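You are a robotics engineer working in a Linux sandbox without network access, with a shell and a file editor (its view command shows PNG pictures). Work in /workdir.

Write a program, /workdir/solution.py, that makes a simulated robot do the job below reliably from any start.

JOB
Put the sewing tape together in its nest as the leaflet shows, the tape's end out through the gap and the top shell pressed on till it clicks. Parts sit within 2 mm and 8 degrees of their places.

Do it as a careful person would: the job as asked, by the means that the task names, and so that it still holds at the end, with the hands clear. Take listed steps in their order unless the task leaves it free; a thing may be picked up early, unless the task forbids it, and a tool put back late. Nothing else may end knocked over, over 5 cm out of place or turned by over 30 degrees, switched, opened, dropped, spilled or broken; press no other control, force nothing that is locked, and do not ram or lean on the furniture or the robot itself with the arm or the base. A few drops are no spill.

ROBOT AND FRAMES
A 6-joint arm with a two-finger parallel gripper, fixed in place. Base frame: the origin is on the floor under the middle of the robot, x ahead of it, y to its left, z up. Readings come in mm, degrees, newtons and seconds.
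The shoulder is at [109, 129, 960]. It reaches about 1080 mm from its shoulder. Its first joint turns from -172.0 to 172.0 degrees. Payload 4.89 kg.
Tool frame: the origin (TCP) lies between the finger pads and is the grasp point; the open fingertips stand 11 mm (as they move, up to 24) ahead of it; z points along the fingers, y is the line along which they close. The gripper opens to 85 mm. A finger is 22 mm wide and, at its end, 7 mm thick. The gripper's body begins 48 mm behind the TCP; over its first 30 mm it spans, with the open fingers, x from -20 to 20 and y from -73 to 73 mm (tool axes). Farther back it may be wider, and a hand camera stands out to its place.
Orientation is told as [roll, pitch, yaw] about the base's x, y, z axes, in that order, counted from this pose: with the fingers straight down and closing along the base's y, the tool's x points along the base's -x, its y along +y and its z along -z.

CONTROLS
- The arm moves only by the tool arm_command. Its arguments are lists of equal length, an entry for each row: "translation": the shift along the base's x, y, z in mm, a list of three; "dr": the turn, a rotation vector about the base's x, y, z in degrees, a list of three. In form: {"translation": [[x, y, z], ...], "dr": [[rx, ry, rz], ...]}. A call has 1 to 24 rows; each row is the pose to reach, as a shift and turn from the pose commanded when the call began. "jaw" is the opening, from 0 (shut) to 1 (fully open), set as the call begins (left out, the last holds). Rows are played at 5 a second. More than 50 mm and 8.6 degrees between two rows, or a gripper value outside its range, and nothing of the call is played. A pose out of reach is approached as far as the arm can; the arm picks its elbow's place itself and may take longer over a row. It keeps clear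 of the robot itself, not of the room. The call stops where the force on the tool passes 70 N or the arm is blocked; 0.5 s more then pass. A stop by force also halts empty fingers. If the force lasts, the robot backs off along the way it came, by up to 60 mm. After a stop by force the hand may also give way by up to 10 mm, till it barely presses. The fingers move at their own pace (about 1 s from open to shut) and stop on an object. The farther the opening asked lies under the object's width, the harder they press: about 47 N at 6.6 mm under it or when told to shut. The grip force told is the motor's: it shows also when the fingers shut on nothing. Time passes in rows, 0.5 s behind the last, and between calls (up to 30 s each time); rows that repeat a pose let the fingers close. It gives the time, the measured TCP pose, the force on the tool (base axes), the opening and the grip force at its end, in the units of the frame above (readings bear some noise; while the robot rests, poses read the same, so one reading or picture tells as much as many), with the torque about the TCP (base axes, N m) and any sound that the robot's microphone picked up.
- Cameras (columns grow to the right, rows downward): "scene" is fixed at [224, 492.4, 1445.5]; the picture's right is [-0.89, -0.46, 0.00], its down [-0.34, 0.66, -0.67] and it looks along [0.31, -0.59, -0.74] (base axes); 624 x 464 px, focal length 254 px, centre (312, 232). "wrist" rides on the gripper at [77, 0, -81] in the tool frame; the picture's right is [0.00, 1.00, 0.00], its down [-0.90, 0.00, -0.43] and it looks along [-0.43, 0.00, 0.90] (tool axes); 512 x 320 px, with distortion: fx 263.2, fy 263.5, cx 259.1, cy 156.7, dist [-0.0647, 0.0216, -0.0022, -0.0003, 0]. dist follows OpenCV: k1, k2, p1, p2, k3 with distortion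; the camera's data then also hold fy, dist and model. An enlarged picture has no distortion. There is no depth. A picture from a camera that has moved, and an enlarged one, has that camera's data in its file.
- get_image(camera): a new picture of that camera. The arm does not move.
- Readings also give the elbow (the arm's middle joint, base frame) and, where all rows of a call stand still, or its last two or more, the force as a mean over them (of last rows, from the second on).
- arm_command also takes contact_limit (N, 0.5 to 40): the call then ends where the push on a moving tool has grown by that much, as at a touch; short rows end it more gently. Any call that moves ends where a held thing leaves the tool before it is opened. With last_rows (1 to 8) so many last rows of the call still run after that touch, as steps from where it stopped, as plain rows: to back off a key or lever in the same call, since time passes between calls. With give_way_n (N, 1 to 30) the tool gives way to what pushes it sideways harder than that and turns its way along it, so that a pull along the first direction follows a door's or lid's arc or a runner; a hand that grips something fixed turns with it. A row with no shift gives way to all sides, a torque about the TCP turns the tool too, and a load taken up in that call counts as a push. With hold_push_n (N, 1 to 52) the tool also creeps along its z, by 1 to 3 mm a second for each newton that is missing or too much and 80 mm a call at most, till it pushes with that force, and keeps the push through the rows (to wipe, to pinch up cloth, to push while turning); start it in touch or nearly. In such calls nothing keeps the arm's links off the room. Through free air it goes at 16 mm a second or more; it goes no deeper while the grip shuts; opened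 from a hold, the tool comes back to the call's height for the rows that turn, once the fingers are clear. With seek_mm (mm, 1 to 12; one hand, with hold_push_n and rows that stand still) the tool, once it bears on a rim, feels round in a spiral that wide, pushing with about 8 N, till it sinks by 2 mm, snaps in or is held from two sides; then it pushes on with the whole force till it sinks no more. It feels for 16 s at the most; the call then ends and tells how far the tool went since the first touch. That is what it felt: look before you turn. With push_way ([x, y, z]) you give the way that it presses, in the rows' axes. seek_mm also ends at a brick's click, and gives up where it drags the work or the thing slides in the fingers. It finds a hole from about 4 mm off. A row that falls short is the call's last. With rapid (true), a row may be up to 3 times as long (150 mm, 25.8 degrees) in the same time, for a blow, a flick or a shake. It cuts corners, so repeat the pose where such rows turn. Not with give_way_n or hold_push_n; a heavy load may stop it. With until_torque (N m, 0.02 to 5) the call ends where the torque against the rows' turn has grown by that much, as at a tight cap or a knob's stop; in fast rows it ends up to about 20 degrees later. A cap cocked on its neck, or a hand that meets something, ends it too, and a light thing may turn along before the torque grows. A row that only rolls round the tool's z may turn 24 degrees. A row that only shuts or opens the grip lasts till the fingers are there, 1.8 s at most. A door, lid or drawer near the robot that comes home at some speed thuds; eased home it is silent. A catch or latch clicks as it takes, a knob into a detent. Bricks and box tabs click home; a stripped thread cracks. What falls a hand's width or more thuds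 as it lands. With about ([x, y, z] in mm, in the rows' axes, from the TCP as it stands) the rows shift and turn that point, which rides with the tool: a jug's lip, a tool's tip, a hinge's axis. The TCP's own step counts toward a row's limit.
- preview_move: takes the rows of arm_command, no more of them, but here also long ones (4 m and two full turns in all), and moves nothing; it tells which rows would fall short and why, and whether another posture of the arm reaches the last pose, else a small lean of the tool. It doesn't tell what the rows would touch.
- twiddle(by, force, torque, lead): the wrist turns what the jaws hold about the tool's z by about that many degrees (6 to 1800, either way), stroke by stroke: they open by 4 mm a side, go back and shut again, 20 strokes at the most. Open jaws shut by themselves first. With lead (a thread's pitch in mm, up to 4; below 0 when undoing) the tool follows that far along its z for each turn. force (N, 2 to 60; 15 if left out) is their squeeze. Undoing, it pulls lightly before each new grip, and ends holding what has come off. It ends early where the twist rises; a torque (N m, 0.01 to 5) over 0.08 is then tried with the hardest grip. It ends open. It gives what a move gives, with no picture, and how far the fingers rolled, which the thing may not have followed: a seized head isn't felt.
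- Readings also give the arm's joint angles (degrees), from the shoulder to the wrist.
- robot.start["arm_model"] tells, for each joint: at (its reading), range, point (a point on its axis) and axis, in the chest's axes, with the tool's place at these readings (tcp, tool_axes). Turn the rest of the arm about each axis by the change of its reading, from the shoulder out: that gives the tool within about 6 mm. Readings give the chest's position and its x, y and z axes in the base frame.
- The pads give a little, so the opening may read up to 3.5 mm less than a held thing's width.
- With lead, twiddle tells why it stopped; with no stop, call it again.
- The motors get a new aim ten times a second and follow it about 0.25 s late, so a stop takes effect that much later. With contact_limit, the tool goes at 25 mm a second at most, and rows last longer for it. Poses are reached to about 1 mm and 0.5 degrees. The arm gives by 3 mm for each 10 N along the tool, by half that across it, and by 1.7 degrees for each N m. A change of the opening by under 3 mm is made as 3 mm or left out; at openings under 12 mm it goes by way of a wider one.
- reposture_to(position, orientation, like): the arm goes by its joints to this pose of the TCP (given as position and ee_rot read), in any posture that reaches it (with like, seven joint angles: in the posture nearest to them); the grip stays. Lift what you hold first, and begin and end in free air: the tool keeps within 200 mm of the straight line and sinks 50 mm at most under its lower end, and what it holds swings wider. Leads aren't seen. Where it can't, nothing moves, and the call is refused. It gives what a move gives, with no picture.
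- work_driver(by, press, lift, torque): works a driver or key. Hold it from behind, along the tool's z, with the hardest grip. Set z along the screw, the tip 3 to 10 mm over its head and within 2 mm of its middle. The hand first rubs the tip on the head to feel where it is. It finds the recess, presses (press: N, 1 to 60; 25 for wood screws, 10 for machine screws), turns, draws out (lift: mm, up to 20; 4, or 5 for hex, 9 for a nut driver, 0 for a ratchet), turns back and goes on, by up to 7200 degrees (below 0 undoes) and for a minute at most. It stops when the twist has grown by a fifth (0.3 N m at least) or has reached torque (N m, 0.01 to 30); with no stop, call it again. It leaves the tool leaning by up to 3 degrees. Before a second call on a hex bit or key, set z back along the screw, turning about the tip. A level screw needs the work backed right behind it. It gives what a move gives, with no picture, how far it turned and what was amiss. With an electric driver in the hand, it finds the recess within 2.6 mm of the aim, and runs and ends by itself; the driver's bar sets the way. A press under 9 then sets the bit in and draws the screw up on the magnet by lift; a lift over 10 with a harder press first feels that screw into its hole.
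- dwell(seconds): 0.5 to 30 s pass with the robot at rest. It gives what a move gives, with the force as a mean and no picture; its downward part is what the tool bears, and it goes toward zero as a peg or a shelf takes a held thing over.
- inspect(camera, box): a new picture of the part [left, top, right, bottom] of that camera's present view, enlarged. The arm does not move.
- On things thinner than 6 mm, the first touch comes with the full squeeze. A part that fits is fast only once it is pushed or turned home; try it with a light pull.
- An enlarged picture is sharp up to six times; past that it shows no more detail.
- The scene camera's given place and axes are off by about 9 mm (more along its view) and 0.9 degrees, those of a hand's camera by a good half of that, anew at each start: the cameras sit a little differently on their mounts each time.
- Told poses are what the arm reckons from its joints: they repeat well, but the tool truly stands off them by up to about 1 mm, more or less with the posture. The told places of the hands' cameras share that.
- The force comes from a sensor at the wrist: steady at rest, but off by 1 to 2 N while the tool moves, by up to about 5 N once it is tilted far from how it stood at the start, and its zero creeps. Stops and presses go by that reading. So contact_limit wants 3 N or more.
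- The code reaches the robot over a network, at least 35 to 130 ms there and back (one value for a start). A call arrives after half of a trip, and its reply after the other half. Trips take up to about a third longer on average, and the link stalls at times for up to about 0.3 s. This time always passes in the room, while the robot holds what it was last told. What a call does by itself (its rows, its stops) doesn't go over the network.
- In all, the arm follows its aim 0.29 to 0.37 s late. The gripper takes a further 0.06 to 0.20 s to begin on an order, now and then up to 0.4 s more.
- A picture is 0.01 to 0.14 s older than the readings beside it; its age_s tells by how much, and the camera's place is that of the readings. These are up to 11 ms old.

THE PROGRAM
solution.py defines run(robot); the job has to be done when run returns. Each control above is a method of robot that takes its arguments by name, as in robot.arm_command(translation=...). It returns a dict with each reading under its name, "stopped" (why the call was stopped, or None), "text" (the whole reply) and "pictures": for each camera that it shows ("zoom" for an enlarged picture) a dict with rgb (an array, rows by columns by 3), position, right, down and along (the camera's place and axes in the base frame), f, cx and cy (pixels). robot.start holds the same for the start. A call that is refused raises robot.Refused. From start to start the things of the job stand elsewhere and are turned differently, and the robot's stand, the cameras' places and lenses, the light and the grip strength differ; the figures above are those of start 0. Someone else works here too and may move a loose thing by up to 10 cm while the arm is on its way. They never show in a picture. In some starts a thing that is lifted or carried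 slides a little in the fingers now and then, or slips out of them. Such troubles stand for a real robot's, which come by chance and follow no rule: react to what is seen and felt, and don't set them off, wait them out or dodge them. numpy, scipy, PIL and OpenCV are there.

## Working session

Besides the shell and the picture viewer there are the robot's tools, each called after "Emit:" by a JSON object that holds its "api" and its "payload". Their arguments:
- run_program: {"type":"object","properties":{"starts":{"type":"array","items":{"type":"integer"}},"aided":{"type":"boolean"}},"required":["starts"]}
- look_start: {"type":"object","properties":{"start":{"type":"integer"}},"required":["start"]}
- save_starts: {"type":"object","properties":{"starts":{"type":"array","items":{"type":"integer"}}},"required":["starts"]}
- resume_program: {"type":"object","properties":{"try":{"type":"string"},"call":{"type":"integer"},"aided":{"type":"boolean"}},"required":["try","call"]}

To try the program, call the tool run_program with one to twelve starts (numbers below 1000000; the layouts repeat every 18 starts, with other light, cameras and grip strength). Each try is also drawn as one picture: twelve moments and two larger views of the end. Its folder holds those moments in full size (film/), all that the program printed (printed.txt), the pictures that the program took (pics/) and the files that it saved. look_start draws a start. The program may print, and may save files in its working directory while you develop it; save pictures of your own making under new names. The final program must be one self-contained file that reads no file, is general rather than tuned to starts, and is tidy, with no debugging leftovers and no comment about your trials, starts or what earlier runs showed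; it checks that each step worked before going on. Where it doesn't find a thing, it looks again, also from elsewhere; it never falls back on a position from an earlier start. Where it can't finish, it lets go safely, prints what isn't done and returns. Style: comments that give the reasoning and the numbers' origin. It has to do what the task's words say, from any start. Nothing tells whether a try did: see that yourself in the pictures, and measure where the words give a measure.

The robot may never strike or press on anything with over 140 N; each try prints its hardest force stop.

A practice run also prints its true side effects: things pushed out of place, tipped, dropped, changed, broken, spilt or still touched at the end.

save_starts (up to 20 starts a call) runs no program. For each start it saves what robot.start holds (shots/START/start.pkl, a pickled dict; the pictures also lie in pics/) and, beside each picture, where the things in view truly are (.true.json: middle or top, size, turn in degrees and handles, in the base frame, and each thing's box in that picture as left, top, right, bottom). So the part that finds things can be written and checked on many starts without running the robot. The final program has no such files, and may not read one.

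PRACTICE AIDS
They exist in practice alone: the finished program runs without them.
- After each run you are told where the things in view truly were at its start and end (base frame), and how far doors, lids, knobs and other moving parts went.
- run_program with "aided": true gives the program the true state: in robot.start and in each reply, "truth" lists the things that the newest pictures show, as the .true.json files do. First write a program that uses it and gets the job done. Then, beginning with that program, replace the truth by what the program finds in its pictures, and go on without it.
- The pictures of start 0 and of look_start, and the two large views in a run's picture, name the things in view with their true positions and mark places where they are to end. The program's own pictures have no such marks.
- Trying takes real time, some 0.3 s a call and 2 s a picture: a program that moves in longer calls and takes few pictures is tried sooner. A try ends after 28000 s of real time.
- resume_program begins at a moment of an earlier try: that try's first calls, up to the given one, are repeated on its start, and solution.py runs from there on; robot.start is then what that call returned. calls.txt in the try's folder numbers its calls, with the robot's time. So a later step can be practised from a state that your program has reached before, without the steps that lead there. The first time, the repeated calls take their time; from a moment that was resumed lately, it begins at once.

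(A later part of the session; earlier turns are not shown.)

```bash
cd /workdir && cat src/d_vision.py src/e_survey.py
```

```text
# ---------------------------------------------------------------- pictures

def smooth(image, sigma):
    return cv2.GaussianBlur(image, (0, 0), max(sigma, 0.3))


def sample(image, pixels):
    """The picture's values at an array of pixels; outside it they are NaN."""
    rows = pixels.reshape(len(pixels), -1, 2).astype(np.float32)
    values = cv2.remap(image, rows, None, cv2.INTER_LINEAR, borderValue=(np.nan,) * 3)
    return values.reshape(pixels.shape[:-1] + image.shape[2:])


def channel(rgb, colour):
    """One channel of a picture in which things of that colour are high. Ratios
    are used, so neither exposure nor shadows matter much."""
    red, green, blue = np.moveaxis(rgb + 12, -1, 0)
    if colour == 'red':
        return 3 * (red - (green + blue) / 2) / (red + green + blue)
    if colour == 'green':
        return 4 * (green - (red + blue) / 2) / (red + green + blue)
    return -np.log(red) if colour == 'dark' else np.log(red + green)


def linear_channel(rgb, colour):
    """The same in linear light, where the lens's blur does not shift an edge."""
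    red, green, blue = np.moveaxis(smooth((rgb / 255) ** 2.2, 0.9), -1, 0)
    return {'red': red - (green + blue) / 2, 'green': green - (red + blue) / 2,
            'dark': -red}.get(colour, red + green)


def camera_frame(picture):
    frame = pose(picture['position'])
    u, _, v = np.linalg.svd(np.array([picture[k] for k in ('right', 'down', 'along')], float).T)
    frame[:3, :3] = u @ v
    return frame


class View:
    """An enlarged picture of the hand camera. error is the camera's true pose in
    its told frame. The mask is NaN where something stands in front."""

    def __init__(self, picture, error):
        self.rgb = picture['rgb'].astype(np.float32)
        self.focal = picture['f']
        self.centre = np.array([picture['cx'], picture['cy']]) - 0.5
        self.told = camera_frame(picture)
        self.camera = self.told @ error
        self.mask = np.zeros(self.rgb.shape[:2], np.float32)

    def copy(self):
        other = copy.copy(self)
        other.mask = self.mask.copy()
        return other

    def project(self, points, camera=None):
        lens = np.array([[self.focal, 0, self.centre[0]], [0, self.focal, self.centre[1]], [0, 0, 1]])
        matrix = lens @ inverse(self.camera if camera is None else camera)[:3]
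        flat = np.asarray(points, float).reshape(1, -1, 3)
        pixels = cv2.perspectiveTransform(flat, matrix) if flat.size else np.zeros(0)
        return pixels.reshape(np.shape(points)[:-1] + (2,))

    def scale(self, point):
        """Pixels per mm at a point."""
        return self.focal / ((point - self.camera[:3, 3]) @ self.camera[:3, 2])

    def sight(self, point):
        """The direction in which the camera sees a point."""
        ray = point - self.camera[:3, 3]
        return ray / np.linalg.norm(ray)

    def hide(self, points):
        """Leave out what lies behind the convex hull of these points."""
        ahead = points[transform(inverse(self.camera), points)[:, 2] > 20]
        if len(ahead):
            cv2.fillConvexPoly(self.mask, cv2.convexHull(self.project(ahead).astype(np.int32)), np.nan)

    def channel(self, colour, blur=0.9):
        return channel(smooth(self.rgb, max(blur, 0.9)), colour) + self.mask

    def shows(self, points):
        return ~np.isnan(sample(self.mask, self.project(points)))

    def colours(self, points):
        return sample(self.rgb + self.mask[..., None], self.project(points))


# ---------------------------------------------------------------- outline fitting

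def visible_edge(view, outline, frame):
    """The outline's points that form the edge in this view (in the thing's
    frame), and the edge's normals in the picture."""
    sight = view.sight(frame[:3, 3]) @ frame[:3, :3]
    grazed = (np.abs(outline.normals @ sight) < 0.044) & (abs(sight[2]) < 0.5)
    shown = np.choose(outline.sides, [True, sight[2] < 0, sight[2] > 0, grazed])
    candidates, out = outline.points[shown], outline.normals[shown]
    pixels, foot = view.project(transform(frame, candidates)), candidates[:, 0]
    tangents = np.where(outline.sides[shown, None] == BESIDE, UP, np.cross(UP, out))
    along = view.project(transform(frame, foot + 0.1 * tangents)) - pixels[:, 0]
    outward = view.project(transform(frame, foot + 0.1 * out)) - pixels[:, 0]
    normals = along[:, ::-1] * (1, -1)
    normals *= np.sign((normals * outward).sum(1))[:, None]
    normals /= np.linalg.norm(normals, axis=1)[:, None] + 1e-12
    return candidates[np.arange(len(foot)), (pixels * normals[:, None]).sum(2).argmax(1)], normals


def contrast(image, colour, pixels, across):
    """How strongly an edge shows at these pixels. Bare wire shows as a bright
    ridge, and white things can be shaded darker than the ground."""
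    inner, outer = sample(image, pixels - across), sample(image, pixels + across)
    if colour == 'wire':
        return np.maximum(sample(image, pixels) - np.maximum(inner, outer), 0)
    return np.maximum(inner - outer, 0.6 * (outer - inner)) if colour == 'white' else inner - outer


def scorer(view, outline, point, blur):
    """A function that tells how well, from 0 to 1, an outline near a point fits the
    picture at each of many shifts of a pose. blur (mm) matches the shifts' spacing."""
    scale = view.scale(point)
    image = view.channel(outline.colour, 0.4 * blur * scale)

    def scores(frame, shifts):
        points, normals = visible_edge(view, outline, frame)
        pixels = view.project(transform(frame, points) + shifts[:, None]).astype(np.float32)
        across = (normals * max(blur * scale, 1.5)).astype(np.float32)
        steps = contrast(image, outline.colour, pixels, across)
        seen = np.maximum(np.isfinite(steps).sum(1), 0.6 * len(points))
        return np.tanh(np.nan_to_num(steps) / 0.2).sum(1) / seen
    return scores


def search(views, outline, frames, shifts, blur):
    """The best of several poses at the best of many shifts, and its score."""
    scorers = [scorer(view, outline, frames[0][:3, 3], blur) for view in views]
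    table = np.array([np.mean([scores(frame, shifts) for scores in scorers], 0) for frame in frames])
    row, column = np.unravel_index(table.argmax(), table.shape)
    return shifted(frames[row], shifts[column]), float(table.max())


def find_edges(view, outline, frame, reach):
    """Look across the outline, up to reach mm each way, for the sharpest edge.
    Returns the outline's points, the edge's pixels and normals, and how many
    points were in sight."""
    points, normals = visible_edge(view, outline, frame)
    pixels, scale = view.project(transform(frame, points)), view.scale(frame[:3, 3])
    wire = outline.colour == 'wire'
    # The spring's coils lie under a millimetre apart in a picture.
    width = max((min(reach, 0.35) if wire else reach) * scale, 2.0)
    offsets = np.arange(-width, width + 0.01, 0.25)
    lines = pixels[:, None] + offsets[:, None] * normals[:, None]
    across = normals[:, None] * (0.4 * scale if wire else 1.0)
    strength = steps = contrast(view.channel(outline.colour), outline.colour, lines, across)
    if reach < 1 and not wire:
        steps = contrast(linear_channel(view.rgb, outline.colour), outline.colour, lines, across)
    seen = np.isfinite(strength).all(1)
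    best = np.nan_to_num(steps).argmax(1)
    good = seen & (best > 0) & (best < len(offsets) - 1) & (strength[np.arange(len(best)), best] > 0.025)
    return points[good], (pixels + offsets[best, None] * normals)[good], normals[good], seen.sum()


def misfit(view, edges, frame, camera=None):
    """How far (mm) the found edges lie outside the outline at this pose."""
    points, pixels, normals, _ = edges
    offsets = pixels - view.project(transform(frame, points), camera)
    return (offsets * normals).sum(1) / view.scale(frame[:3, 3])


def fit(views, outline, frame, leeway, axes=np.eye(3)):
    """Refine a pose so that the outline lies on the edges of all views.

    leeway tells how far (mm, degrees) the pose may plausibly move along and
    about the axes. Blur makes things look a little fatter or thinner, so an even
    margin is fitted too. Returns the pose and the share of the outline that
    matches in the worst view."""
    leeway = np.r_[leeway, 0.08]

    def moved(x):
        change = x * leeway
        return shifted(turned_about(frame, frame[:3, 3], axes @ change[3:6]), axes @ change[:3])

    def errors(x):
        return [misfit(view, e, moved(x)) - x[6] * leeway[6] for view, e in zip(views, edges)]

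    def cost(x):
        scaled = np.concatenate(errors(x)) / 0.1
        return np.r_[np.sign(scaled) * np.sqrt(np.log1p(scaled ** 2)), 1.5 * x]

    x = np.zeros(7)
    for reach in (1.2, 0.7, 0.45):
        edges = [find_edges(view, outline, moved(x), reach) for view in views]
        x = least_squares(cost, x, method='lm').x
    # A quarter of the spring's wire is always behind other coils or lost in glare.
    near, most = (0.13, 0.75) if outline.colour == 'wire' else (0.22, 1.0)
    shares = [np.sum(np.abs(error) < near) / max(e[3], 24) for error, e in zip(errors(x), edges)]
    return moved(x), float(min(min(shares) / most, 1.0))


# ---------------------------------------------------------------- recognising a part

# Matches of an outline: bare ground gives about 0, a part in plain view over 0.7,
# and one that is half hidden or lies in another attitude about 0.5.
FAINT, FAIR, SURE = 0.38, 0.55, 0.68


def turns_of(outline, frame):
    """The turns about its axis to try for a thing: only the spring's coils need several."""
    return [frame @ spin(angle) for angle in (range(0, 360, 60) if outline.colour == 'wire' else (0,))]


def attitudes(part, slants, point):
    """Poses of a part at these slants, in all directions, resting on a point."""
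    frames = []
    for angle in slants:
        for yaw in range(0, 360, 15 if angle % 180 else 360):
            frame = spin(yaw) @ pitch(angle)
            foot = np.r_[part.middle(frame)[:2], transform(frame, part.surface())[:, 2].min()]
            frames.append(shifted(frame, point - foot))
    return frames


def recognise(views, outline, frames, reach, rises, leeway, depth=8.0):
    """Search round the poses, by reach mm sideways and within depth of several rises along
    the line of sight, then fit with this leeway in degrees. Returns the pose and the match
    from 0 to 1: the share of the outline that is there, less if its edges are faint."""
    step = float(np.clip(np.abs(outline.points[..., :2]).max() / 14, 0.35, 1.5))
    ray = views[0].sight(frames[0][:3, 3])
    ray = ray / ray[2]
    shifts = np.vstack([level_shifts(reach, step) + ray * rise for rise in rises])
    frame, _ = search(views[:1], outline.thinned(3), frames, shifts, step)
    shifts = np.vstack([level_shifts(step, step / 2) + ray * rise for rise in np.arange(-depth, depth + 0.1, 0.8)])
    frame, _ = search(views, outline, turns_of(outline, frame), shifts, max(step / 2, 0.35))
    frame, share = fit(views, outline, frame, (2, 2, depth / 2, *leeway))
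    _, score = search(views, outline, [frame], np.zeros((1, 3)), 0.35)
    return frame, share * min(score / 0.25, 1.0)


def key_angle(view, part, frame):
    """The turn of a keyed part about its axis, from the mark that it carries: the
    lower shell's eyelet, the spool's yellow tape, the top shell's white print.
    Returns the turned pose, or None if the mark does not show."""
    radii, height, half_width, offset = {LOWER: ((28.5, 34), 5.8, 7, 180),
                                         SPOOL: ((24, 30), 9.3, 2, 0),
                                         TOP: ((12.5, 23), 15.8, 44, 180)}[part]
    angles = np.arange(0, 360, 0.5)
    points = transform(frame, direction(angles)[:, None] * np.arange(*radii, 0.25)[:, None] + UP * height)
    red, green, blue = np.moveaxis(view.rgb + 12, -1, 0)
    if part is LOWER:
        image = view.channel('red') > 0.3
    elif part is SPOOL:
        image = np.minimum(red, green) > 1.25 * blue
    else:
        size = int(2.5 * view.scale(frame[:3, 3])) | 1
        image = cv2.morphologyEx(smooth(np.log(green), 0.7), cv2.MORPH_TOPHAT, np.ones((size, size))) > 0.3
    marks = np.nan_to_num(sample(image + view.mask, view.project(points))).mean(1)
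    offsets = wrap(angles[None] - angles[:, None])
    middle = ((np.abs(offsets) <= half_width) @ marks).argmax()
    inside = np.abs(offsets[middle]) <= half_width + 5
    total = np.cumsum(marks[inside][np.argsort(offsets[middle][inside])])
    if total[-1] < 0.25 * half_width:
        return None
    # Midway between the mark's two ends, so that uneven letters do not matter.
    ends = np.interp(np.array([0.04, 0.96]) * total[-1], total, np.sort(offsets[middle][inside]))
    return frame @ spin(angles[middle] + ends.mean() + 0.25 + offset)


# ---------------------------------------------------------------- finding things on the bench

MAP_STEP = 2.0
MAP_XS, MAP_YS = np.arange(200, 1300, MAP_STEP), np.arange(-350, 750, MAP_STEP)


def bench_map(views, height):
    """The views joined to one picture from above, taken as lying at this height.
    Returns the points that it shows and their colours."""
    points = grid(MAP_XS, MAP_YS, height)
    colours = np.full(points.shape, np.nan, np.float32)
    best = np.full(points.shape[:2], np.inf)
    for view in views:
        seen = view.colours(points)
        off_centre = np.abs(view.project(points) * 2 / view.mask.shape[::-1] - 1).max(-1)
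        better = (off_centre < best) & np.isfinite(seen[..., 0])
        colours[better], best[better] = seen[better], off_centre[better]
    return points, colours + 8


def find_leaflet(views, height):
    """The leaflet's frame: in the middle of its lower edge, y up its face. That edge
    is the only step from the bench to white paper that is 420 mm long."""
    points, colours = bench_map(views, height)
    light = np.log(colours.sum(-1))
    usual, half = np.nanmedian(light), LEAFLET_WIDTH / 2 / MAP_STEP
    along = np.abs(np.arange(-half - 20, half + 21))
    kernel = np.where(along <= half, 1, -1)[None] / (2 * half)
    middle, offsets = points.mean((0, 1)), level_shifts(600, MAP_STEP).reshape(601, 601, 3)
    best, leaflet = 0.3, None
    for yaw in range(0, 360, 2):
        turned = transform(pose(middle) @ spin(yaw), offsets)
        image = sample(light, (turned - points[0, 0])[..., :2] / MAP_STEP)
        paper, ground = np.roll(image, -2, 0), np.roll(image, 2, 0)
        steps = np.tanh(np.nan_to_num(np.minimum(paper - ground, paper - usual)).clip(0) / 0.3)
        scores = smooth(cv2.filter2D(cv2.dilate(steps, np.ones((3, 1))), -1, kernel), 1.5)
        if scores.max() > best:
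            best = scores.max()
            leaflet = pose(turned.reshape(-1, 3)[scores.argmax()]) @ spin(yaw) @ pose(turn=(LEAFLET_SLOPE, 0, 0))
    return leaflet


def find_nest(views, height):
    """The nest's pose, from its four dark blue arcs, or None."""
    kernels = {}
    for yaw in range(0, 360, 5):
        cells = np.round(transform(spin(yaw), NEST_ARC_TOPS) / MAP_STEP).astype(int) + 20
        kernel = np.zeros((41, 41), np.float32)
        kernel[cells[:, 1], cells[:, 0]] = 1
        kernels[yaw] = kernel / kernel.sum() - 1 / kernel.size
    best, nest, wider = 0.35, None, np.ones((9, 9))
    for view in views:
        points, colours = bench_map([view], height + PLATE_HEIGHT + 3)
        x, y, width, length = cv2.boundingRect(np.isfinite(colours[..., 0]).astype(np.uint8))
        if min(width, length) < 41:
            continue
        points, colours = points[y:y + length, x:x + width], colours[y:y + length, x:x + width]
        red, _, blue = np.moveaxis(np.log(np.nan_to_num(colours, nan=100)), -1, 0)
        arcs = np.tanh(np.minimum(cv2.morphologyEx(blue - red, cv2.MORPH_TOPHAT, wider),
                                  cv2.morphologyEx(red, cv2.MORPH_BLACKHAT, wider)) / 0.3)
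        for yaw, kernel in kernels.items():
            scores = cv2.filter2D(arcs, -1, kernel)
            if scores.max() > best:
                best, nest = scores.max(), pose(points.reshape(-1, 3)[scores.argmax()] - 3 * UP) @ spin(yaw)
    return nest


def find_wood(views, height, nest):
    """Points on the tops of the wooden things. The one next to the nest is the board
    with the ring's peg, 12 mm thick; others are racks with tools up to 125 mm high."""
    points, colours = bench_map(views, height + PLATE_HEIGHT / 2)
    red, green, blue = np.moveaxis(colours / np.nanmedian(colours, (0, 1)), -1, 0)
    wood = ((red > 1.5 * blue) & (green > 1.25 * blue)).astype(np.uint8)
    contours, _ = cv2.findContours(cv2.morphologyEx(wood, cv2.MORPH_OPEN, np.ones((5, 5))),
                                   cv2.RETR_EXTERNAL, cv2.CHAIN_APPROX_SIMPLE)
    patches = []
    for hull in map(cv2.convexHull, contours):
        if cv2.contourArea(hull) * MAP_STEP ** 2 > 1500:
            inside = cv2.fillConvexPoly(np.zeros_like(wood), hull, 1) > 0
            patches.append(points[::2, ::2][inside[::2, ::2]] * (1, 1, 0))
    patches.sort(key=lambda patch: np.hypot(*(patch.mean(0) - nest[:3, 3])[:2]))
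    return np.vstack([np.zeros((0, 3))] + [patch + UP * (height + (125 if rank else PLATE_HEIGHT))
                                           for rank, patch in enumerate(patches)])


def sightings(views, part, height):
    """Places where the views show something like a part, as (score, position, line of
    sight). Each view is searched in cells within which the part's outline looks alike."""
    step = float(np.clip(part.radius / 8, 0.7, 2.0))
    shifts = level_shifts(32, step)
    outlines = (part.outline, FAR_MARKS[part]) if part in FAR_MARKS else (part.outline,)
    side = int(np.sqrt(len(shifts)))
    centres = grid(MAP_XS[::30], MAP_YS[::30], height).reshape(-1, 3)
    found = []
    for view in views:
        size = np.array(view.mask.shape[::-1])
        cells = centres[(np.abs(view.project(centres) - size / 2) < size / 2 + 40).all(1)]
        scorers = [scorer(view, outline.thinned(3), cells.mean(0), step) for outline in outlines]
        for centre in cells:
            table = np.mean([scores(pose(centre), shifts) for scores in scorers], 0).reshape(side, side)
            peaks = np.flatnonzero((table == cv2.dilate(table, np.ones((7, 7)))) & (table > 0.12))
            found += [(table.flat[peak], centre + shifts[peak], view.sight(centre + shifts[peak]))
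                      for peak in peaks]
    return found
```

```bash
cd /workdir && cat src/f_eye.py src/g_bench.py src/h_finder.py
```

```text
# ---------------------------------------------------------------- the hand camera

class Eye:
    """The hand camera. error is its true pose in the frame that is told of it."""

    def __init__(self, robot, arm):
        self.robot, self.arm = robot, arm
        self.lens = robot.start['pictures']['wrist']
        self.mounts = [inverse(arm.tool) @ camera_frame(self.lens)]
        self.error = np.eye(4)
        self.doubt = 7.0    # how far the fingers may be from where a picture should show them

    @property
    def mount(self):
        """The camera's true pose in the tool frame; readings are averaged."""
        last = self.mounts[-1]
        changes = [inverse(last) @ m for m in self.mounts[1:] or self.mounts]
        mean = pose(np.mean([c[:3, 3] for c in changes], 0),
                    np.mean([rotation_vector(c) for c in changes], 0))
        return last @ mean @ self.error

    def zoom(self, point, size):
        """An enlarged view, about size mm high, round a point."""
        arm, lens = self.arm, self.lens
        arm.rest()
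        x, y, depth = transform(inverse(arm.tool @ self.mount), point)
        radius2 = (x * x + y * y) / depth ** 2
        focal = lens['f'] * (1 + lens['dist'][0] * radius2 + lens['dist'][1] * radius2 ** 2)
        full = np.array(lens['rgb'].shape[1::-1]) / 2
        # Past six times an enlargement shows nothing more.
        half = full * np.clip(size / 2 * focal / depth / full[1], 1 / 6, 1)
        middle = np.clip(np.array([x, y]) / depth * focal + (lens['cx'], lens['cy']), half, 2 * full - half)
        box = [int(round(edge)) for edge in np.r_[middle - half, middle + half]]
        picture = self.robot.inspect(camera='wrist', box=box)['pictures']['zoom']
        self.mounts.append(inverse(arm.tool) @ camera_frame(picture))
        view = View(picture, self.error)
        fingers = hand_boxes(arm.gap)[:6] + np.array([[-self.doubt], [self.doubt]])
        for corners in transform(arm.tool, box_corners(fingers)):
            view.hide(corners)
        return view

    def in_hand(self, point, size):
        """A view for measuring from the tool, free of the noise in the readings."""
        view = self.zoom(point, size)
        view.camera = self.arm.tool @ self.mount
        return view

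    def pose_for(self, point, yaw, lean, distance, ray=11.5):
        """The tool pose at which the camera sees the point from this distance, on
        a ray that is ray degrees off the tool's z: above the fingers in the picture."""
        tool = tool_pose(yaw, lean)
        sight = self.mount[:3, 3] + distance * transform(pitch(-ray), UP)
        return shifted(tool, point - transform(tool, sight))

    def calibrate(self, views, frames, top):
        """Find the camera's error and the nest's pose from views at several yaws.
        Turning shows the camera's level offset; the plate's height (top), which
        was felt, gives the rest. Returns the nest's pose and the misfit in mm."""
        edges = [find_edges(v, NEST_OUTLINE, f, 0.6) for v, f in zip(views, frames)]
        start = pose(np.r_[frames[-1][:2, 3], top]) @ spin(heading(frames[-1][:3, 0]))

        def nest(x):
            return shifted(start @ spin(x[8]), (x[6], x[7], 0))

        def errors(x):
            error = pose(x[:3], x[3:6])
            return np.concatenate([misfit(v, e, nest(x), v.told @ error) for v, e in zip(views, edges)]) - x[9]

        # The mount is known to be off by about 5 mm and half a degree.
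        x = least_squares(lambda x: np.r_[errors(x), x[:3] / 25, x[3:6] / 2.5], np.zeros(10),
                          loss='soft_l1', f_scale=0.3).x
        self.error, self.doubt = pose(x[:3], x[3:6]), 0.7
        return nest(x), float(np.median(np.abs(errors(x))))


# ---------------------------------------------------------------- getting about on the bench

def clearance(tool, gap, obstacles):
    """The least distance from the hand to points on the tops of other things.
    Points under the hand's lowest corner are passed over."""
    boxes = hand_boxes(gap)
    lowest = transform(tool, box_corners(boxes))[..., 2].min()
    points = transform(inverse(tool), obstacles[obstacles[:, 2] > lowest - 0.2])
    points = points[(np.abs(points[:, :2]) < 125).all(1)][:, None]
    outside = np.maximum(np.maximum(boxes[:, 0] - points, points - boxes[:, 1]), 0)
    return float(np.sqrt((outside ** 2).sum(2).min(initial=1e4)))


class Bench:
    """What is known of the bench: where things are and what is in the way."""

    def __init__(self):
        self.height = 730.0     # a usual bench; it is measured at the nest
        self.nest = None
        self.leaflet = np.zeros((0, 3))     # points on its face
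        self.wood = np.zeros((0, 3))
        self.places = {}        # the last known pose of each part
        self.seated = []

    def surface(self, without=None):
        points = [self.leaflet, self.wood]
        points += [transform(frame, part.surface()) for part, frame in self.places.items() if part is not without]
        return np.vstack(points + ([] if self.nest is None else [transform(self.nest, NEST_SURFACE)]))

    def tall_things(self):
        return np.vstack([self.leaflet, self.wood[self.wood[:, 2] > self.height + 2 * PLATE_HEIGHT]])

    def stack_top(self):
        """The height of the highest point that a part has to pass on its way in."""
        return self.nest[2, 3] + max([3.9] + [part.seat + part.height for part in self.seated])

    def safe_height(self):
        """The height that clears all low things; before the survey, the leaflet too."""
        if self.nest is None:
            return self.height + 280
        tops = [transform(frame, part.surface())[:, 2].max() for part, frame in self.places.items()]
        return max([self.height + 30, self.stack_top()] + tops) + 8

    def loose(self):
        return [part for part in self.places if part not in self.seated]


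class Traveller:
    """Takes the hand, and what it holds, from place to place."""

    def __init__(self, robot):
        self.arm = Arm(robot)
        self.eye = Eye(robot, self.arm)
        self.bench = Bench()
        self.held = None        # the part in the hand
        self.hold = None        # its pose in the tool frame

    def lowest(self, tool, gap=None):
        """The height of the lowest point of the hand and of what it holds."""
        points = box_corners(hand_boxes(self.arm.gap if gap is None else gap)).reshape(-1, 3)
        if self.held:
            points = np.vstack([points, transform(self.hold, self.held.surface())])
        return transform(tool, points)[:, 2].min()

    def turn_to(self, tool):
        """By how many degrees the hand has to turn to reach this pose."""
        return np.linalg.norm(yaw_and_lean(tool) - yaw_and_lean(self.arm.tool))

    def check_grip(self, stopped=None):
        """Fingers that have lost their part reach the opening asked and stop pressing."""
        if self.held and (self.arm.squeeze < 3 or 'left the tool' in (stopped or '')):
            part, self.held = self.held, None
            self.bench.places[part] = pose(np.r_[(self.arm.tool @ self.hold)[:2, 3], self.bench.height])
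            raise Trouble(f'the {part.name} slipped out of the fingers')

    def check(self, stopped):
        self.check_grip(stopped)
        if stopped:
            raise Trouble(f'the arm stopped: {stopped}')

    def travel(self, goal):
        """Go up, across at a height that clears the bench's things, and down."""
        def raised(tool):
            return shifted(tool, UP * max(0.0, height - self.lowest(tool)))

        obstacles = self.bench.tall_things()
        for height in self.bench.safe_height() + np.arange(0, 300, 25):
            start, end = raised(self.arm.aim), raised(goal)
            across = [raised(tool) for tool in route(start, end, 16 if self.held else 35)]
            if all(clearance(tool, self.arm.gap, obstacles) > 8 for tool in across):
                break
        self.check(self.arm.play(path(self.arm.aim, start, 15) + across + path(end, goal, 15) + [goal]))

    def lower(self, depth, limit=TOUCH, step=1.0):
        """Go straight down by depth or until the force has grown by limit; tells which."""
        stopped = self.arm.feel(-UP * depth, limit, step)
        self.check_grip(stopped)
        return bool(stopped)

    def aim_camera(self, point, distance, yaws=None, ray=11.5, lean=11.5):
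        """Bring the camera before a point, as near to the wished distance and lean as
        reach and room allow. Where lean and ray are equal, it looks straight down."""
        now = yaw_and_lean(self.arm.tool)[0]
        yaws = now + np.arange(-180, 180, 15) if yaws is None else yaws
        options = [(abs(yaw - now) / 200 + abs(other - lean) / 8 + extra / 30, yaw, other, distance + extra)
                   for yaw in yaws for other in (11.5, 0, 22, -12, 33, -24, 44) for extra in (0, 35, 80, 160)]
        obstacles = self.bench.surface()
        for _, *option in sorted(options):
            tool = self.eye.pose_for(point, *option, ray)
            # There must also be room to set the fingers to any opening.
            if (reachable(tool) and self.lowest(tool, 0) > self.bench.height + 30
                    and min(clearance(tool, gap, obstacles) for gap in (0, FULL_OPENING)) > 8):
                return self.travel(tool)
        raise Trouble('there is no place to look from')

    def look(self, point, size, distance=150.0, **wishes):
        self.aim_camera(point, distance, **wishes)
        return self.eye.zoom(point, size)

    def feel_height(self, tool, gap, expected, doubt):
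        """The height at which the fingertips, set to this opening over a level place
        (the tool's yaw and x, y), first touch something."""
        arm = self.arm
        if abs(arm.gap - gap) > 2:
            self.check(arm.shift(UP * max(0.0, expected + doubt + 12 - self.lowest(arm.aim))))
            arm.grip(gap)
        start = shifted(tool, UP * (expected + doubt + fingertip(gap) - tool[2, 3]))
        if apart(start, arm.aim) < 20 and self.turn_to(start) < 20:
            self.check(arm.move(start))
        else:
            self.travel(start)
        self.lower(2 * doubt, step=min(doubt / 8, 2.0))
        return arm.tool[2, 3] - fingertip(arm.gap)


# ---------------------------------------------------------------- finding the nest and the parts

UPRIGHT = 6.0   # degrees: a smaller slant is within the error of a picture


class Finder(Traveller):
    """Surveys the bench, calibrates the camera and measures where the parts are."""

    def __init__(self, robot):
        super().__init__(robot)
        self.overview = []      # the views of the latest survey

    def survey(self, y, distance, near=430, far=1140):
        """Picture a strip of the bench in rows, each of three enlarged views side by side.
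        The camera is on the far side of the hand, as far round as the last joint goes:
        that way the arm holds it straight over most of the bench."""
        size, views = 0.49 * distance, []
        for x in np.arange(near, far, 0.73 * size):
            point = np.array([x, y, self.bench.height])
            try:
                self.aim_camera(point, distance, [148 + heading((640, y))])
            except Trouble:
                continue
            views += [self.eye.zoom(point + side * 0.95 * size * self.arm.tool[:3, 1], size)
                      for side in (-1, 0, 1)]
        return views

    def without_leaflet(self, views):
        """The leaflet shows the nest and the parts too, so it is left out."""
        views = [view.copy() for view in views]
        for view in views:
            view.hide(self.bench.leaflet)
        return views

    def learn_leaflet(self):
        """Find the leaflet in the survey, with the camera as it is now known."""
        for view in self.overview:
            view.camera = view.told @ self.eye.error
        face = find_leaflet(self.overview, self.bench.height)
        if face is not None:
            self.bench.leaflet = transform(face, slab(LEAFLET_WIDTH + 20, LEAFLET_LENGTH, 0, 10)
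                                           + (0, LEAFLET_LENGTH / 2, 0))
        return self.without_leaflet(self.overview)

    def explore(self):
        """Survey the bench from high above, find the nest and calibrate on it."""
        bench = self.bench
        for y in (200, 0, 400, 200):
            self.overview += self.survey(y, 390)
            views = self.learn_leaflet()
            bench.nest = find_nest(views, bench.height)
            if bench.nest is None:
                continue
            bench.wood = find_wood(views, bench.height, bench.nest)
            try:
                self.calibrate()
            except Trouble as trouble:
                print(f'{trouble}; looking for the nest again')
                continue
            bench.wood = find_wood(self.learn_leaflet(), bench.height, bench.nest)
            return
        raise GiveUp('the nest was not found')

    def calibrate(self):
        """Measure the camera's error and the nest's pose from four sides."""
        bench, views, frames = self.bench, [], []
        # Half of the views are from above, half are aslant like those of a held part.
        above, aslant = dict(distance=200.0), dict(distance=160.0, ray=32, lean=0)
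        for yaw, wishes in ((140, aslant), (80, dict(distance=260.0)), (-40, aslant), (-100, above),
                            (-130, aslant), (0, above), (50, aslant), (150, above)):
            view = self.look(bench.nest[:3, 3], 110, yaws=yaw + np.array([0, -15, 15, -30, 30]), **wishes)
            frame, match = recognise([view], NEST_OUTLINE, [bench.nest], 24, (-12, 0, 12), (1, 1, 5))
            if match > 0.6:
                views.append(view)
                frames.append(frame)
            if len(views) == 4:
                break
        else:
            raise Trouble('the nest does not show')
        bench.nest, _ = self.eye.calibrate(views, frames, np.mean([f[2, 3] for f in frames]))
        top = self.feel_plate()
        bench.nest, miss = self.eye.calibrate(views, frames, top)
        if miss > 0.4:
            raise Trouble('the views of the nest do not agree')
        bench.height = top - PLATE_HEIGHT
        self.overview += views

    def feel_plate(self):
        """The height of the nest's plate. A part may lie on it, so it is felt in several
        places until the two lowest agree."""
        heights = []
        for x, y in ((10, 0), (-12, 0), (0, 42), (0, -42), (38, 0)):
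            place = tool_pose(heading(self.bench.nest[:3, 1]), 0, transform(self.bench.nest, (x, y, 0)))
            heights = sorted(heights + [self.feel_height(place, 0, self.bench.nest[2, 3], 24)])
            self.arm.shift(UP * 24)
            if len(heights) > 1 and heights[1] - heights[0] < 1.0:
                return np.mean(heights[:2])
        raise Trouble('the nest\'s plate was not felt')

    def candidates(self, part, views, count):
        """The likeliest places of a part in these views. Places far from the nest,
        and places where a view may show some other known thing, come last."""
        bench, tall = self.bench, self.bench.tall_things()
        others = np.vstack([tall, tall * (1, 1, 0) + UP * bench.height, transform(bench.nest, NEST_FITTINGS)]
                           + [transform(frame, other.surface()) for other, frame in bench.places.items()
                              if other is not part])
        found = sightings(self.without_leaflet(views), part, bench.height + PLATE_HEIGHT / 2)
        ranked = []
        for score, position, ray in sorted(found, key=lambda entry: -entry[0])[:400]:
            taken = np.linalg.norm(np.cross(others - position, ray), axis=1).min() < 2
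            far = max(apart(pose(position), bench.nest) - 250, 0)
            ranked.append((score - 0.5 * taken - far / 1000, pose(position)))
        chosen = []
        for _, place in sorted(ranked, key=lambda entry: -entry[0]):
            if len(chosen) < count and all(apart(place, other) > 12 for other in chosen):
                chosen.append(place)
        return chosen

    def guesses(self, part):
        """Places to look for a part: where it was last, round there as far as someone
        may have moved it (100 mm), then all over the bench, in ever finer pictures."""
        last = self.bench.places.get(part)
        if last is None:
            yield from self.candidates(part, self.overview, 4)
        else:
            yield last
            x, y = last[:2, 3]
            yield from self.candidates(part, self.survey(y, 270, x - 100, x + 110), 5)
        middle = self.bench.nest[1, 3]
        self.overview = self.survey(middle, 390)
        yield from self.candidates(part, self.overview, 6)
        for side in (0, -230, 230):
            yield from self.candidates(part, self.survey(middle + side, 240), 6)

    def identify(self, part, guess):
        """Look closely where a part may be. Returns the view and the part's pose, or None.
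        A part that does not seem to stand upright is also looked at aslant."""
        point, outline = np.r_[guess[:2, 3], self.bench.height], part.outline
        middle, size = np.r_[point[:2], max(part.middle(guess)[2], point[2])], part.span + 30
        upright, fallen = attitudes(part, (0,), point), attitudes(part, (12, 25) + part.tumbles, point)
        views = [self.look(middle, size)]
        frame, match = max(recognise(views, outline, upright, 18, (0, 12, 24), (0.3, 0.3, 0)),
                           recognise(views, outline, [levelled(guess)], 3, (0,), (0.3, 0.3, 0), 0.8),
                           key=lambda result: result[1])
        if match < SURE:
            other, other_match = recognise(views, outline, fallen, 18, (0, 16), (5, 5, 0))
            if max(match, other_match) < FAINT:
                return None
            self.arm.grip(FULL_OPENING)     # the slanting view goes between the fingers
            views.append(self.look(part.middle(frame if match > other_match else other), size, ray=32, lean=0))
            frame, match = recognise(views, outline, [frame], 2, (0,), (1, 1, 0))
            other, other_match = recognise(views, outline, [other], 2, (0,), (8, 8, 0))
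            if other_match > match + 0.1:
                frame, match = other, other_match
        # The drum's rim and bore can pass for the button or the spring.
        twin = part is not DRUM and DRUM in self.bench.loose() and apart(frame, self.bench.places[DRUM]) < 5
        sunk = transform(frame, part.surface())[:, 2].min() < self.bench.height - 6
        if match < FAIR or twin or sunk:
            return None
        frame = key_angle(views[0], part, frame) if part.keyed else frame
        return None if frame is None else (views[0], frame)

    def find(self, part):
        """Find a part and note its pose. Returns the view that shows it from above."""
        for guess in self.guesses(part):
            try:
                found = self.identify(part, guess)
            except Trouble:
                continue
            if found:
                view, frame = found
                self.bench.places[part] = frame
                return view
        raise GiveUp(f'the {part.name} is nowhere to be seen')

    def confirm(self, part, first):
        """Look at a part again from where the tool is now. The first view fixed a ray on which
        it lies; this one tells where along that ray, and that it is still there. Returns
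        whether the part rests on the bench or on the nest's plate."""
        bench, outline = self.bench, part.outline
        frame, leeway = bench.places[part], 3
        if slant(frame) < UPRIGHT:
            frame, leeway = levelled(frame), 0.01
        view = self.eye.in_hand(part.middle(frame), part.span)
        ray = first.sight(frame[:3, 3])
        shifts = np.vstack([level_shifts(1, 0.5) + ray * depth for depth in np.arange(-8, 8.1, 0.4)])
        frame, _ = search([first, view], outline, turns_of(outline, frame), shifts, 0.4)
        frame, _ = fit([first, view], outline, frame, (2, 2, 3, leeway, leeway, 0))
        # The two views may disagree by the arm's own error, so this one is judged alone.
        if fit([view], outline, frame, (1, 1, 1, 1, 1, 0))[1] < FAINT:
            raise Trouble(f'the {part.name} is no longer where it was')
        foot = transform(frame, part.surface())[:, 2].min()
        support = min(bench.height, bench.nest[2, 3], key=lambda height: abs(height - foot))
        supported = abs(support - foot) < 2.5
        bench.places[part] = shifted(frame, UP * (support - foot) * supported)
        return supported
```

```bash
cd /workdir && cat src/i_handler.py src/j_fitter.py
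```

```text
# ---------------------------------------------------------------- picking up and putting down

SQUEEZE = 4.0       # the opening asked lies this far under a part's width: about 25 N
SLACK = 6.0         # the open fingers' room round a part that they are to take
RELEASE = 3.5       # the same on letting go: the least change that the gripper makes
PAD = 11.0          # half a finger's width
LEANS = (-20, 60)   # farther, the camera or the hand's body would meet the bench


def grasps(part):
    """Ways to hold an upright part, as (cost, tool pose in the part's frame). The tool
    leans only for reach, and is set off along its pads only for room. A leaning pad
    takes the part just inside its lowest corner."""
    tip, ways = fingertip(part.width), []
    for rank, tips in enumerate(part.tips):
        for offset in (0, 4, -4, 7.5, -7.5) if part.radius < PAD else (0,):
            ways.append((3 * rank + abs(offset) / 2, tool_pose(0, 0, (offset, 0, tips + tip))))
    for lean in (10, 18, 26, 32, 38):
        corner = transform(tool_pose(0, lean), (-PAD, 0, tip))
        inset = min(1.3 / np.tan(np.radians(lean)), 6.0) + 1
        ways.append((8 + lean / 3, tool_pose(0, lean, (inset, 0, part.tips[0] - 0.2) - corner)))
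    return sorted(ways, key=lambda way: way[0])


def all_round(frame, step=15):
    return [frame @ spin(angle) for angle in range(0, 360, step)]


class Handler(Finder):
    """Picks parts up, stands them upright and puts them down."""

    def room(self, tool, part, slack, obstacles):
        """The hand's least distance to other things, shut on a part and open; 0 if the
        arm cannot get there from above."""
        if not (reachable(tool) and reachable(shifted(tool, UP * 45))):
            return 0.0
        if transform(tool, box_corners(hand_boxes(part.width)))[..., 2].min() < self.bench.height + 0.4:
            return 0.0
        return min(clearance(tool, gap, obstacles) for gap in (part.width, part.width + slack))

    def cost(self, tool, room):
        return 12 / min(room, 12) + self.turn_to(tool) / 200 + 2 * (abs(posture(tool)[1]) > 155)

    def landing(self, part, hold, goals, obstacles):
        """The best way to bring a held part to one of these poses, as (cost, goal), or None.
        Where the fingers would meet something first, the part is let go a little higher."""
        for lift in (0, 0.6, 1.2, 1.8):
            options = []
            for goal in goals:
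                goal = shifted(goal, UP * lift)
                room = self.room(goal @ inverse(hold), part, RELEASE, obstacles)
                if room > 0.3:
                    options.append((self.cost(goal @ inverse(hold), room) + lift, goal))
            if options:
                return min(options, key=lambda option: option[0])
        return None

    def plan_grasp(self, part, goals):
        """The tool pose to take an upright part with, so that it can then be brought
        to one of the goals; None if there is no such pose."""
        base, obstacles = levelled(self.bench.places[part]), self.bench.surface(without=part)
        beside = np.vstack([obstacles, transform(base, part.extra)])
        least, best = np.inf, None
        for cost, grasp in grasps(part):
            if cost + 2 >= least:
                break
            options = []
            for turned in all_round(base, 5):
                room = self.room(turned @ grasp, part, SLACK, beside)
                if room > 0.7:
                    options.append((cost + self.cost(turned @ grasp, room), turned @ grasp))
            # A round part can be turned as needed on the way, so its best grasp will do.
            for cost, tool in sorted(options, key=lambda option: option[0])[:None if part.keyed else 1]:
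                landing = cost + 1 < least and self.landing(part, inverse(tool) @ base, goals, obstacles)
                if landing and cost + landing[0] < least:
                    least, best = cost + landing[0], tool
        return best

    def plan_righting(self, part, _goals=None):
        """The tool pose to take a fallen part with. The fingers close along the axis that
        it has to be turned about, and take it near the corner that will be their lowest.
        The lean is chosen so that the hand can then turn it far enough."""
        frame, obstacles = self.bench.places[part], self.bench.surface(without=part)
        frame = frame if slant(frame) < 165 else pose(frame[:3, 3]) @ pitch(180)
        contact = transform(frame, UP * part.tiers[0][1] / 2)
        inset, width = min(5.0, 0.7 * part.radius), 2 * part.radius
        floor = max(self.bench.height, transform(frame, part.surface())[:, 2].min()) + 0.5
        away = heading(frame[:3, 2]) + 180
        options = []
        for yaw in range(0, 360, 15) if slant(frame) > 165 else (away, away + 180):
            for lean in (-20, 0, 15, 30):
                tool = tool_pose(yaw, lean)
                tool = shifted(tool, contact - transform(tool, (inset - PAD, 0, fingertip(width) - inset)))
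                rise = max(0.0, floor - self.lowest(tool, width))
                tool = shifted(tool, UP * rise)
                room = min(clearance(tool, gap, obstacles) for gap in (width, width + SLACK))
                turn = lean - LEANS[0] if yaw == away + 180 and slant(frame) < 165 else LEANS[1] - lean
                if rise < 0.65 * inset and room > 0.7 and reachable(tool) and reachable(shifted(tool, UP * 45)):
                    options.append((self.cost(tool, room) + max(slant(frame) - turn, 30) + abs(lean) / 4, tool))
        return min(options, key=lambda option: option[0])[1] if options else None

    def reach_down(self, part, tool, supported):
        """Lower the open fingers to the grasp. Where they can, they first feel for the top
        that the part rests on. Returns how much higher than thought that top is."""
        arm, bench = self.arm, self.bench
        spare = self.lowest(tool) - transform(bench.places[part], part.surface())[:, 2].min()
        feel = supported and clearance(shifted(tool, UP * (0.5 - spare)), arm.gap, bench.surface(part)) > 0.7
        end = tool[2, 3] - spare * feel
        touched = self.lower(arm.tool[2, 3] - end + 2 * feel, step=1.5)
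        error = (arm.tool[2, 3] - end) * touched
        if error > 2:
            raise Trouble(f'the fingers met something beside the {part.name}')
        if feel:
            self.check(arm.shift(UP * (tool[2, 3] + error - arm.tool[2, 3]), 2.0))
        return error * feel

    def pick(self, part, first, plan, goals=None):
        """Take a part that the view first has just shown, in the way that plan tells."""
        arm, bench = self.arm, self.bench
        width = part.width if plan == self.plan_grasp else 2 * part.radius

        def above(height):
            tool = plan(part, goals)
            if tool is None:
                raise Trouble(f'there is no room to grip the {part.name}')
            top = transform(bench.places[part], part.surface())[:, 2].max()
            return tool, shifted(tool, UP * (top + height - self.lowest(tool)))

        arm.grip(width + SLACK)
        self.travel(above(22)[1])
        supported = self.confirm(part, first)
        tool, start = above(4)
        if self.turn_to(start) > 10:
            self.travel(start)
        else:
            self.check(arm.move(start))
        frame = shifted(bench.places[part], UP * self.reach_down(part, tool, supported))
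        hold = inverse(arm.tool) @ frame
        hold[1, 3] -= transform(hold, UP * part.tiers[0][1] / 2)[1]     # the fingers centre it
        arm.grip(width - SQUEEZE)
        if arm.squeeze < 6 or arm.gap > width + 1.5:
            arm.grip(max(arm.gap, width) + SLACK)
            raise Trouble(f'the fingers did not close on the {part.name}')
        self.held, self.hold = part, hold
        del bench.places[part]
        # No part weighs as much as a newton, so a thing that resists is not one.
        if arm.feel(UP * 15, 15, 3.0) and arm.squeeze > 3:
            self.let_go(SLACK)
            raise Trouble(f'what seemed to be the {part.name} does not lift')
        self.check_grip()

    def let_go(self, slack=RELEASE):
        part = self.held
        self.bench.places[part] = self.arm.tool @ self.hold
        self.held = None
        self.arm.grip(max(self.arm.gap, part.width) + slack)
        self.check(self.arm.shift(UP * (part.height + 12), 5.0))

    def put_down(self, goals):
        """Set the held part down on the bench in one of these poses."""
        landing = self.landing(self.held, self.hold, goals, self.bench.surface())
        if landing is None:
            raise Trouble(f'there is no room to put the {self.held.name} down')
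        self.travel(shifted(landing[1], UP * 18) @ inverse(self.hold))
        self.lower(22, step=1.5)
        self.let_go(SLACK)

    def free_spots(self, part, near):
        """Places round the nest with room for a part and for the fingers, nearest first."""
        bench = self.bench
        obstacles = bench.surface(without=part)[:, :2]
        spots = [pose(np.r_[bench.nest[:2, 3], bench.height] + direction(angle) * radius)
                 for angle in range(0, 360, 15) for radius in (100, 125, 150, 175)]
        rooms = [np.linalg.norm(obstacles - spot[:2, 3], axis=1).min() - part.span / 2 for spot in spots]
        costs = [apart(spot, near) + 10 * max(0.0, 25 - room) + 1000 * (not reachable(tool_pose(0, 0, spot[:3, 3] + UP * 90)))
                 for spot, room in zip(spots, rooms)]
        return [spots[index] for index in np.argsort(costs)[:12]]

    def roll_upright(self):
        """Drag a held part's rim over the bench under a push of 10 N. The rim sticks, so
        the part swivels between the pads, by some 50 degrees toward its foot."""
        arm = self.arm
        way, unloaded = -direction(heading((arm.tool @ self.hold)[:3, 2])), arm.force[2]
        for step in range(12):
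            self.check(arm.nudge(1.3 * way * (step > 0) + UP * np.clip((arm.force[2] - unloaded - 10) / 4, -2, 2)))

    def set_aside(self):
        """Put the held part on a free spot. One that was not upright is turned toward
        upright as far as the hand can lean; from under 50 degrees it falls onto its foot."""
        part, arm, bench = self.held, self.arm, self.bench
        frame, obstacles = arm.aim @ self.hold, bench.surface()
        lean = np.degrees(np.arcsin(arm.aim[2, 0]))
        lean = min(np.r_[lean, np.arange(LEANS[0], LEANS[1] + 1, 2.5)], key=lambda angle: slant(tool_pose(0, angle) @ self.hold))
        steep = slant(tool_pose(0, lean) @ self.hold) > 50
        for spot in self.free_spots(part, frame):
            options = []
            for yaw in range(-180, 180, 15):
                tool = tool_pose(yaw, lean)
                tool = shifted(tool, spot[:3, 3] - part.middle(tool @ self.hold))
                tool = shifted(tool, UP * (bench.height - self.lowest(tool)))
                room = clearance(tool, arm.gap + SLACK, obstacles)
                if room > 6 + 12 * steep and reachable(tool) and reachable(shifted(tool, UP * 60)):
                    options.append((self.cost(tool, room) + abs((abs(posture(tool)[1]) - 45) * lean) / 2000, tool))
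            if options:
                self.travel(shifted(min(options, key=lambda option: option[0])[1], UP * 18))
                self.lower(24, step=1.5)
                if steep:
                    self.roll_upright()
                return self.let_go(SLACK)
        raise GiveUp(f'there is no room to put the {part.name} down')

    def move_aside(self, part, first):
        """Bring a part to a free spot near the nest, and nearer to upright if it has fallen."""
        frame = self.bench.places[part]
        if slant(frame) > UPRIGHT:
            self.pick(part, first, self.plan_righting)
        else:
            self.pick(part, first, self.plan_grasp, all_round(self.free_spots(part, frame)[0], 30))
        self.set_aside()


# ---------------------------------------------------------------- fitting the parts

# Where else to try a part that does not go in: the parts' play and chamfers take up
# about 0.6 mm, so these tries cover errors of up to 2 mm.
RETRIES = np.vstack([np.zeros(3), 0.9 * direction(np.arange(0, 360, 60)), 1.6 * direction(np.arange(30, 360, 60))])
STAND_OFF = 48.0    # this far beside the nest, a held part leaves the camera a free view of it


class Fitter(Handler):
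    """Puts parts into the nest and checks them there."""

    def seats(self, part):
        seat = shifted(self.bench.nest, UP * part.seat)
        return [seat] if part.keyed else all_round(seat)

    def see_hold(self):
        """Measure how the part lies in the hand. A part that has slid is not trusted:
        one view cannot tell how much of that was downward."""
        part, arm = self.held, self.arm
        view = self.eye.in_hand(part.middle(arm.tool @ self.hold), part.span)
        frame, axes = arm.tool @ self.hold, spin(heading(arm.tool[:3, 0]))[:3, :3]
        # The spring's coils also fit one coil further on, so the expected place is favoured.
        (near, near_score), (far, far_score) = (
            search([view], part.outline, turns_of(part.outline, frame),
                   np.arange(-reach, reach + 0.1, 0.25)[:, None] * axes[:, 0], 0.3) for reach in (0.75, 7))
        seen, share = fit([view], part.outline, far if far_score > 1.25 * near_score else near,
                          (2, 0.3, 0.2, 0.3, 0.5, 0), axes)
        if share > FAINT:
            self.hold = inverse(arm.tool) @ seen
            if apart(seen, frame) > 1.6:
                raise Trouble(f'the {part.name} has slid in the fingers')

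    def see_stack(self):
        """Check that the last part is still in place, and tell how far the axis of the nest
        or the lower shell is from its told place, as seen from where the tool is."""
        bench = self.bench
        view = self.eye.in_hand(bench.nest[:3, 3], 80)
        view.hide(transform(self.arm.tool @ self.hold, self.held.surface() * 1.05))
        outline = LOWER.outline if bench.seated else NEST_OUTLINE
        frame, _ = search([view], outline, [bench.nest], level_shifts(3, 0.5), 0.5)
        frame, share = fit([view], outline, frame, (1, 1, 0.05, 0.02, 0.02, 0))
        shift = (frame[:3, 3] - bench.nest[:3, 3]) * (1, 1, 0)
        if not bench.seated:
            return shift * (share > FAINT)
        last = bench.seated[-1]
        place = shifted(self.seats(last)[0], shift)
        if last is not SPRING:      # it hardly shows on the white hub; the button's height checks it
            place, _ = search([view], last.outline, [place], level_shifts(1.2, 0.3), 0.3)
            share = min(share, fit([view], last.outline, place, (1, 1, 0.2, 1, 1, 0))[1])
        if share < FAINT:
            raise Trouble(f'the {bench.seated.pop().name} does not show in its place any more')
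        return shift

    def sink(self, height):
        """Lower the tool to this height; tells whether the part went in that far. After
        a first touch, a firmer push lets a chamfer draw it to the middle."""
        for limit in (TOUCH, 8):
            self.lower(self.arm.tool[2, 3] - height + 1, limit)
            if self.arm.tool[2, 3] < height + 1.2:
                return True
        return False

    def insert(self, part):
        """Bring the held part beside the nest, measure both, lower it in and let go."""
        arm, bench = self.arm, self.bench

        def beside(seat):
            tool = seat @ inverse(self.hold)
            return shifted(tool, UP * (entry + 6) - STAND_OFF * direction(heading(tool[:3, 0])))

        entry = bench.stack_top() + 3 - self.seats(part)[0][2, 3]
        seats = [seat for seat in self.seats(part)
                 if reachable(beside(seat)) and clearance(beside(seat), arm.gap, bench.tall_things()) > 8]
        landing = self.landing(part, self.hold, seats, bench.surface())
        if landing is None:
            raise Trouble(f'the {part.name} cannot be fitted as it is held')
        self.travel(beside(landing[1]))
        planned = landing[1] @ inverse(self.hold)
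        self.see_hold()
        tool = shifted(planned, (landing[1] - planned @ self.hold)[:3, 3] + self.see_stack())
        self.check(arm.move(shifted(tool, UP * entry), 12.0))
        for offset in RETRIES:
            if offset.any():
                self.check(arm.shift(UP * 2.5))
                self.check(arm.move(shifted(tool, offset + UP * (arm.aim[2, 3] - tool[2, 3]))))
            if self.sink(tool[2, 3]):
                return self.let_go()
        raise Trouble(f'the {part.name} does not go in')

    def looks_seated(self, part):
        """Whether the part was seen on the nest's axis and turned the right way, with a margin
        to the job's 8 degrees. A part that is down in its seat has only 1 mm of play, so
        its height, which is felt next, settles the job's 2 mm."""
        frame, seat = self.bench.places[part], self.seats(part)[0]
        turn = wrap(heading(frame[:3, 0]) - heading(seat[:3, 0])) * part.keyed
        return apart(frame, seat) < 2.4 and slant(frame) < UPRIGHT and abs(turn) < 6

    def feel_seated(self, part):
        """Tamp a part with the fingertips; returns how much higher than its seat it stands."""
        seat, (gap, height) = self.seats(part)[0], part.probe
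        yaws = yaw_and_lean(self.arm.tool)[0] + np.array([0, -30, 30, -60, 60, -120, 120])
        tools = [tool_pose(yaw, 0, seat[:3, 3] + UP * 60) for yaw in yaws]
        tool = next(filter(reachable, tools), tools[0])
        doubt = max(self.bench.stack_top() - seat[2, 3], 6) + 2
        return self.feel_height(tool, gap, seat[2, 3] + height, doubt) - seat[2, 3] - height

    def press(self):
        """Press the top shell on with both fingertips, on either side of the button. The
        arm gives, so each step of 2 mm adds about 5 N. Tells whether it clicked."""
        arm = self.arm
        start, unloaded = arm.aim, arm.force[2]
        clicked = False
        for _ in range(16):
            stopped = arm.nudge(-2 * UP)
            clicked = 'snap' in arm.heard or 'click' in arm.heard
            # Push fits take up to 45 N, and the arm stops by itself at 70.
            if stopped or clicked or arm.force[2] - unloaded > 54:
                break
        # The fingers spring back as the load goes, which can stop the arm once on its way up.
        clear = shifted(start, UP * 8)
        if arm.move(clear, 4.0):
            self.check(arm.move(clear, 4.0))
        return clicked
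```

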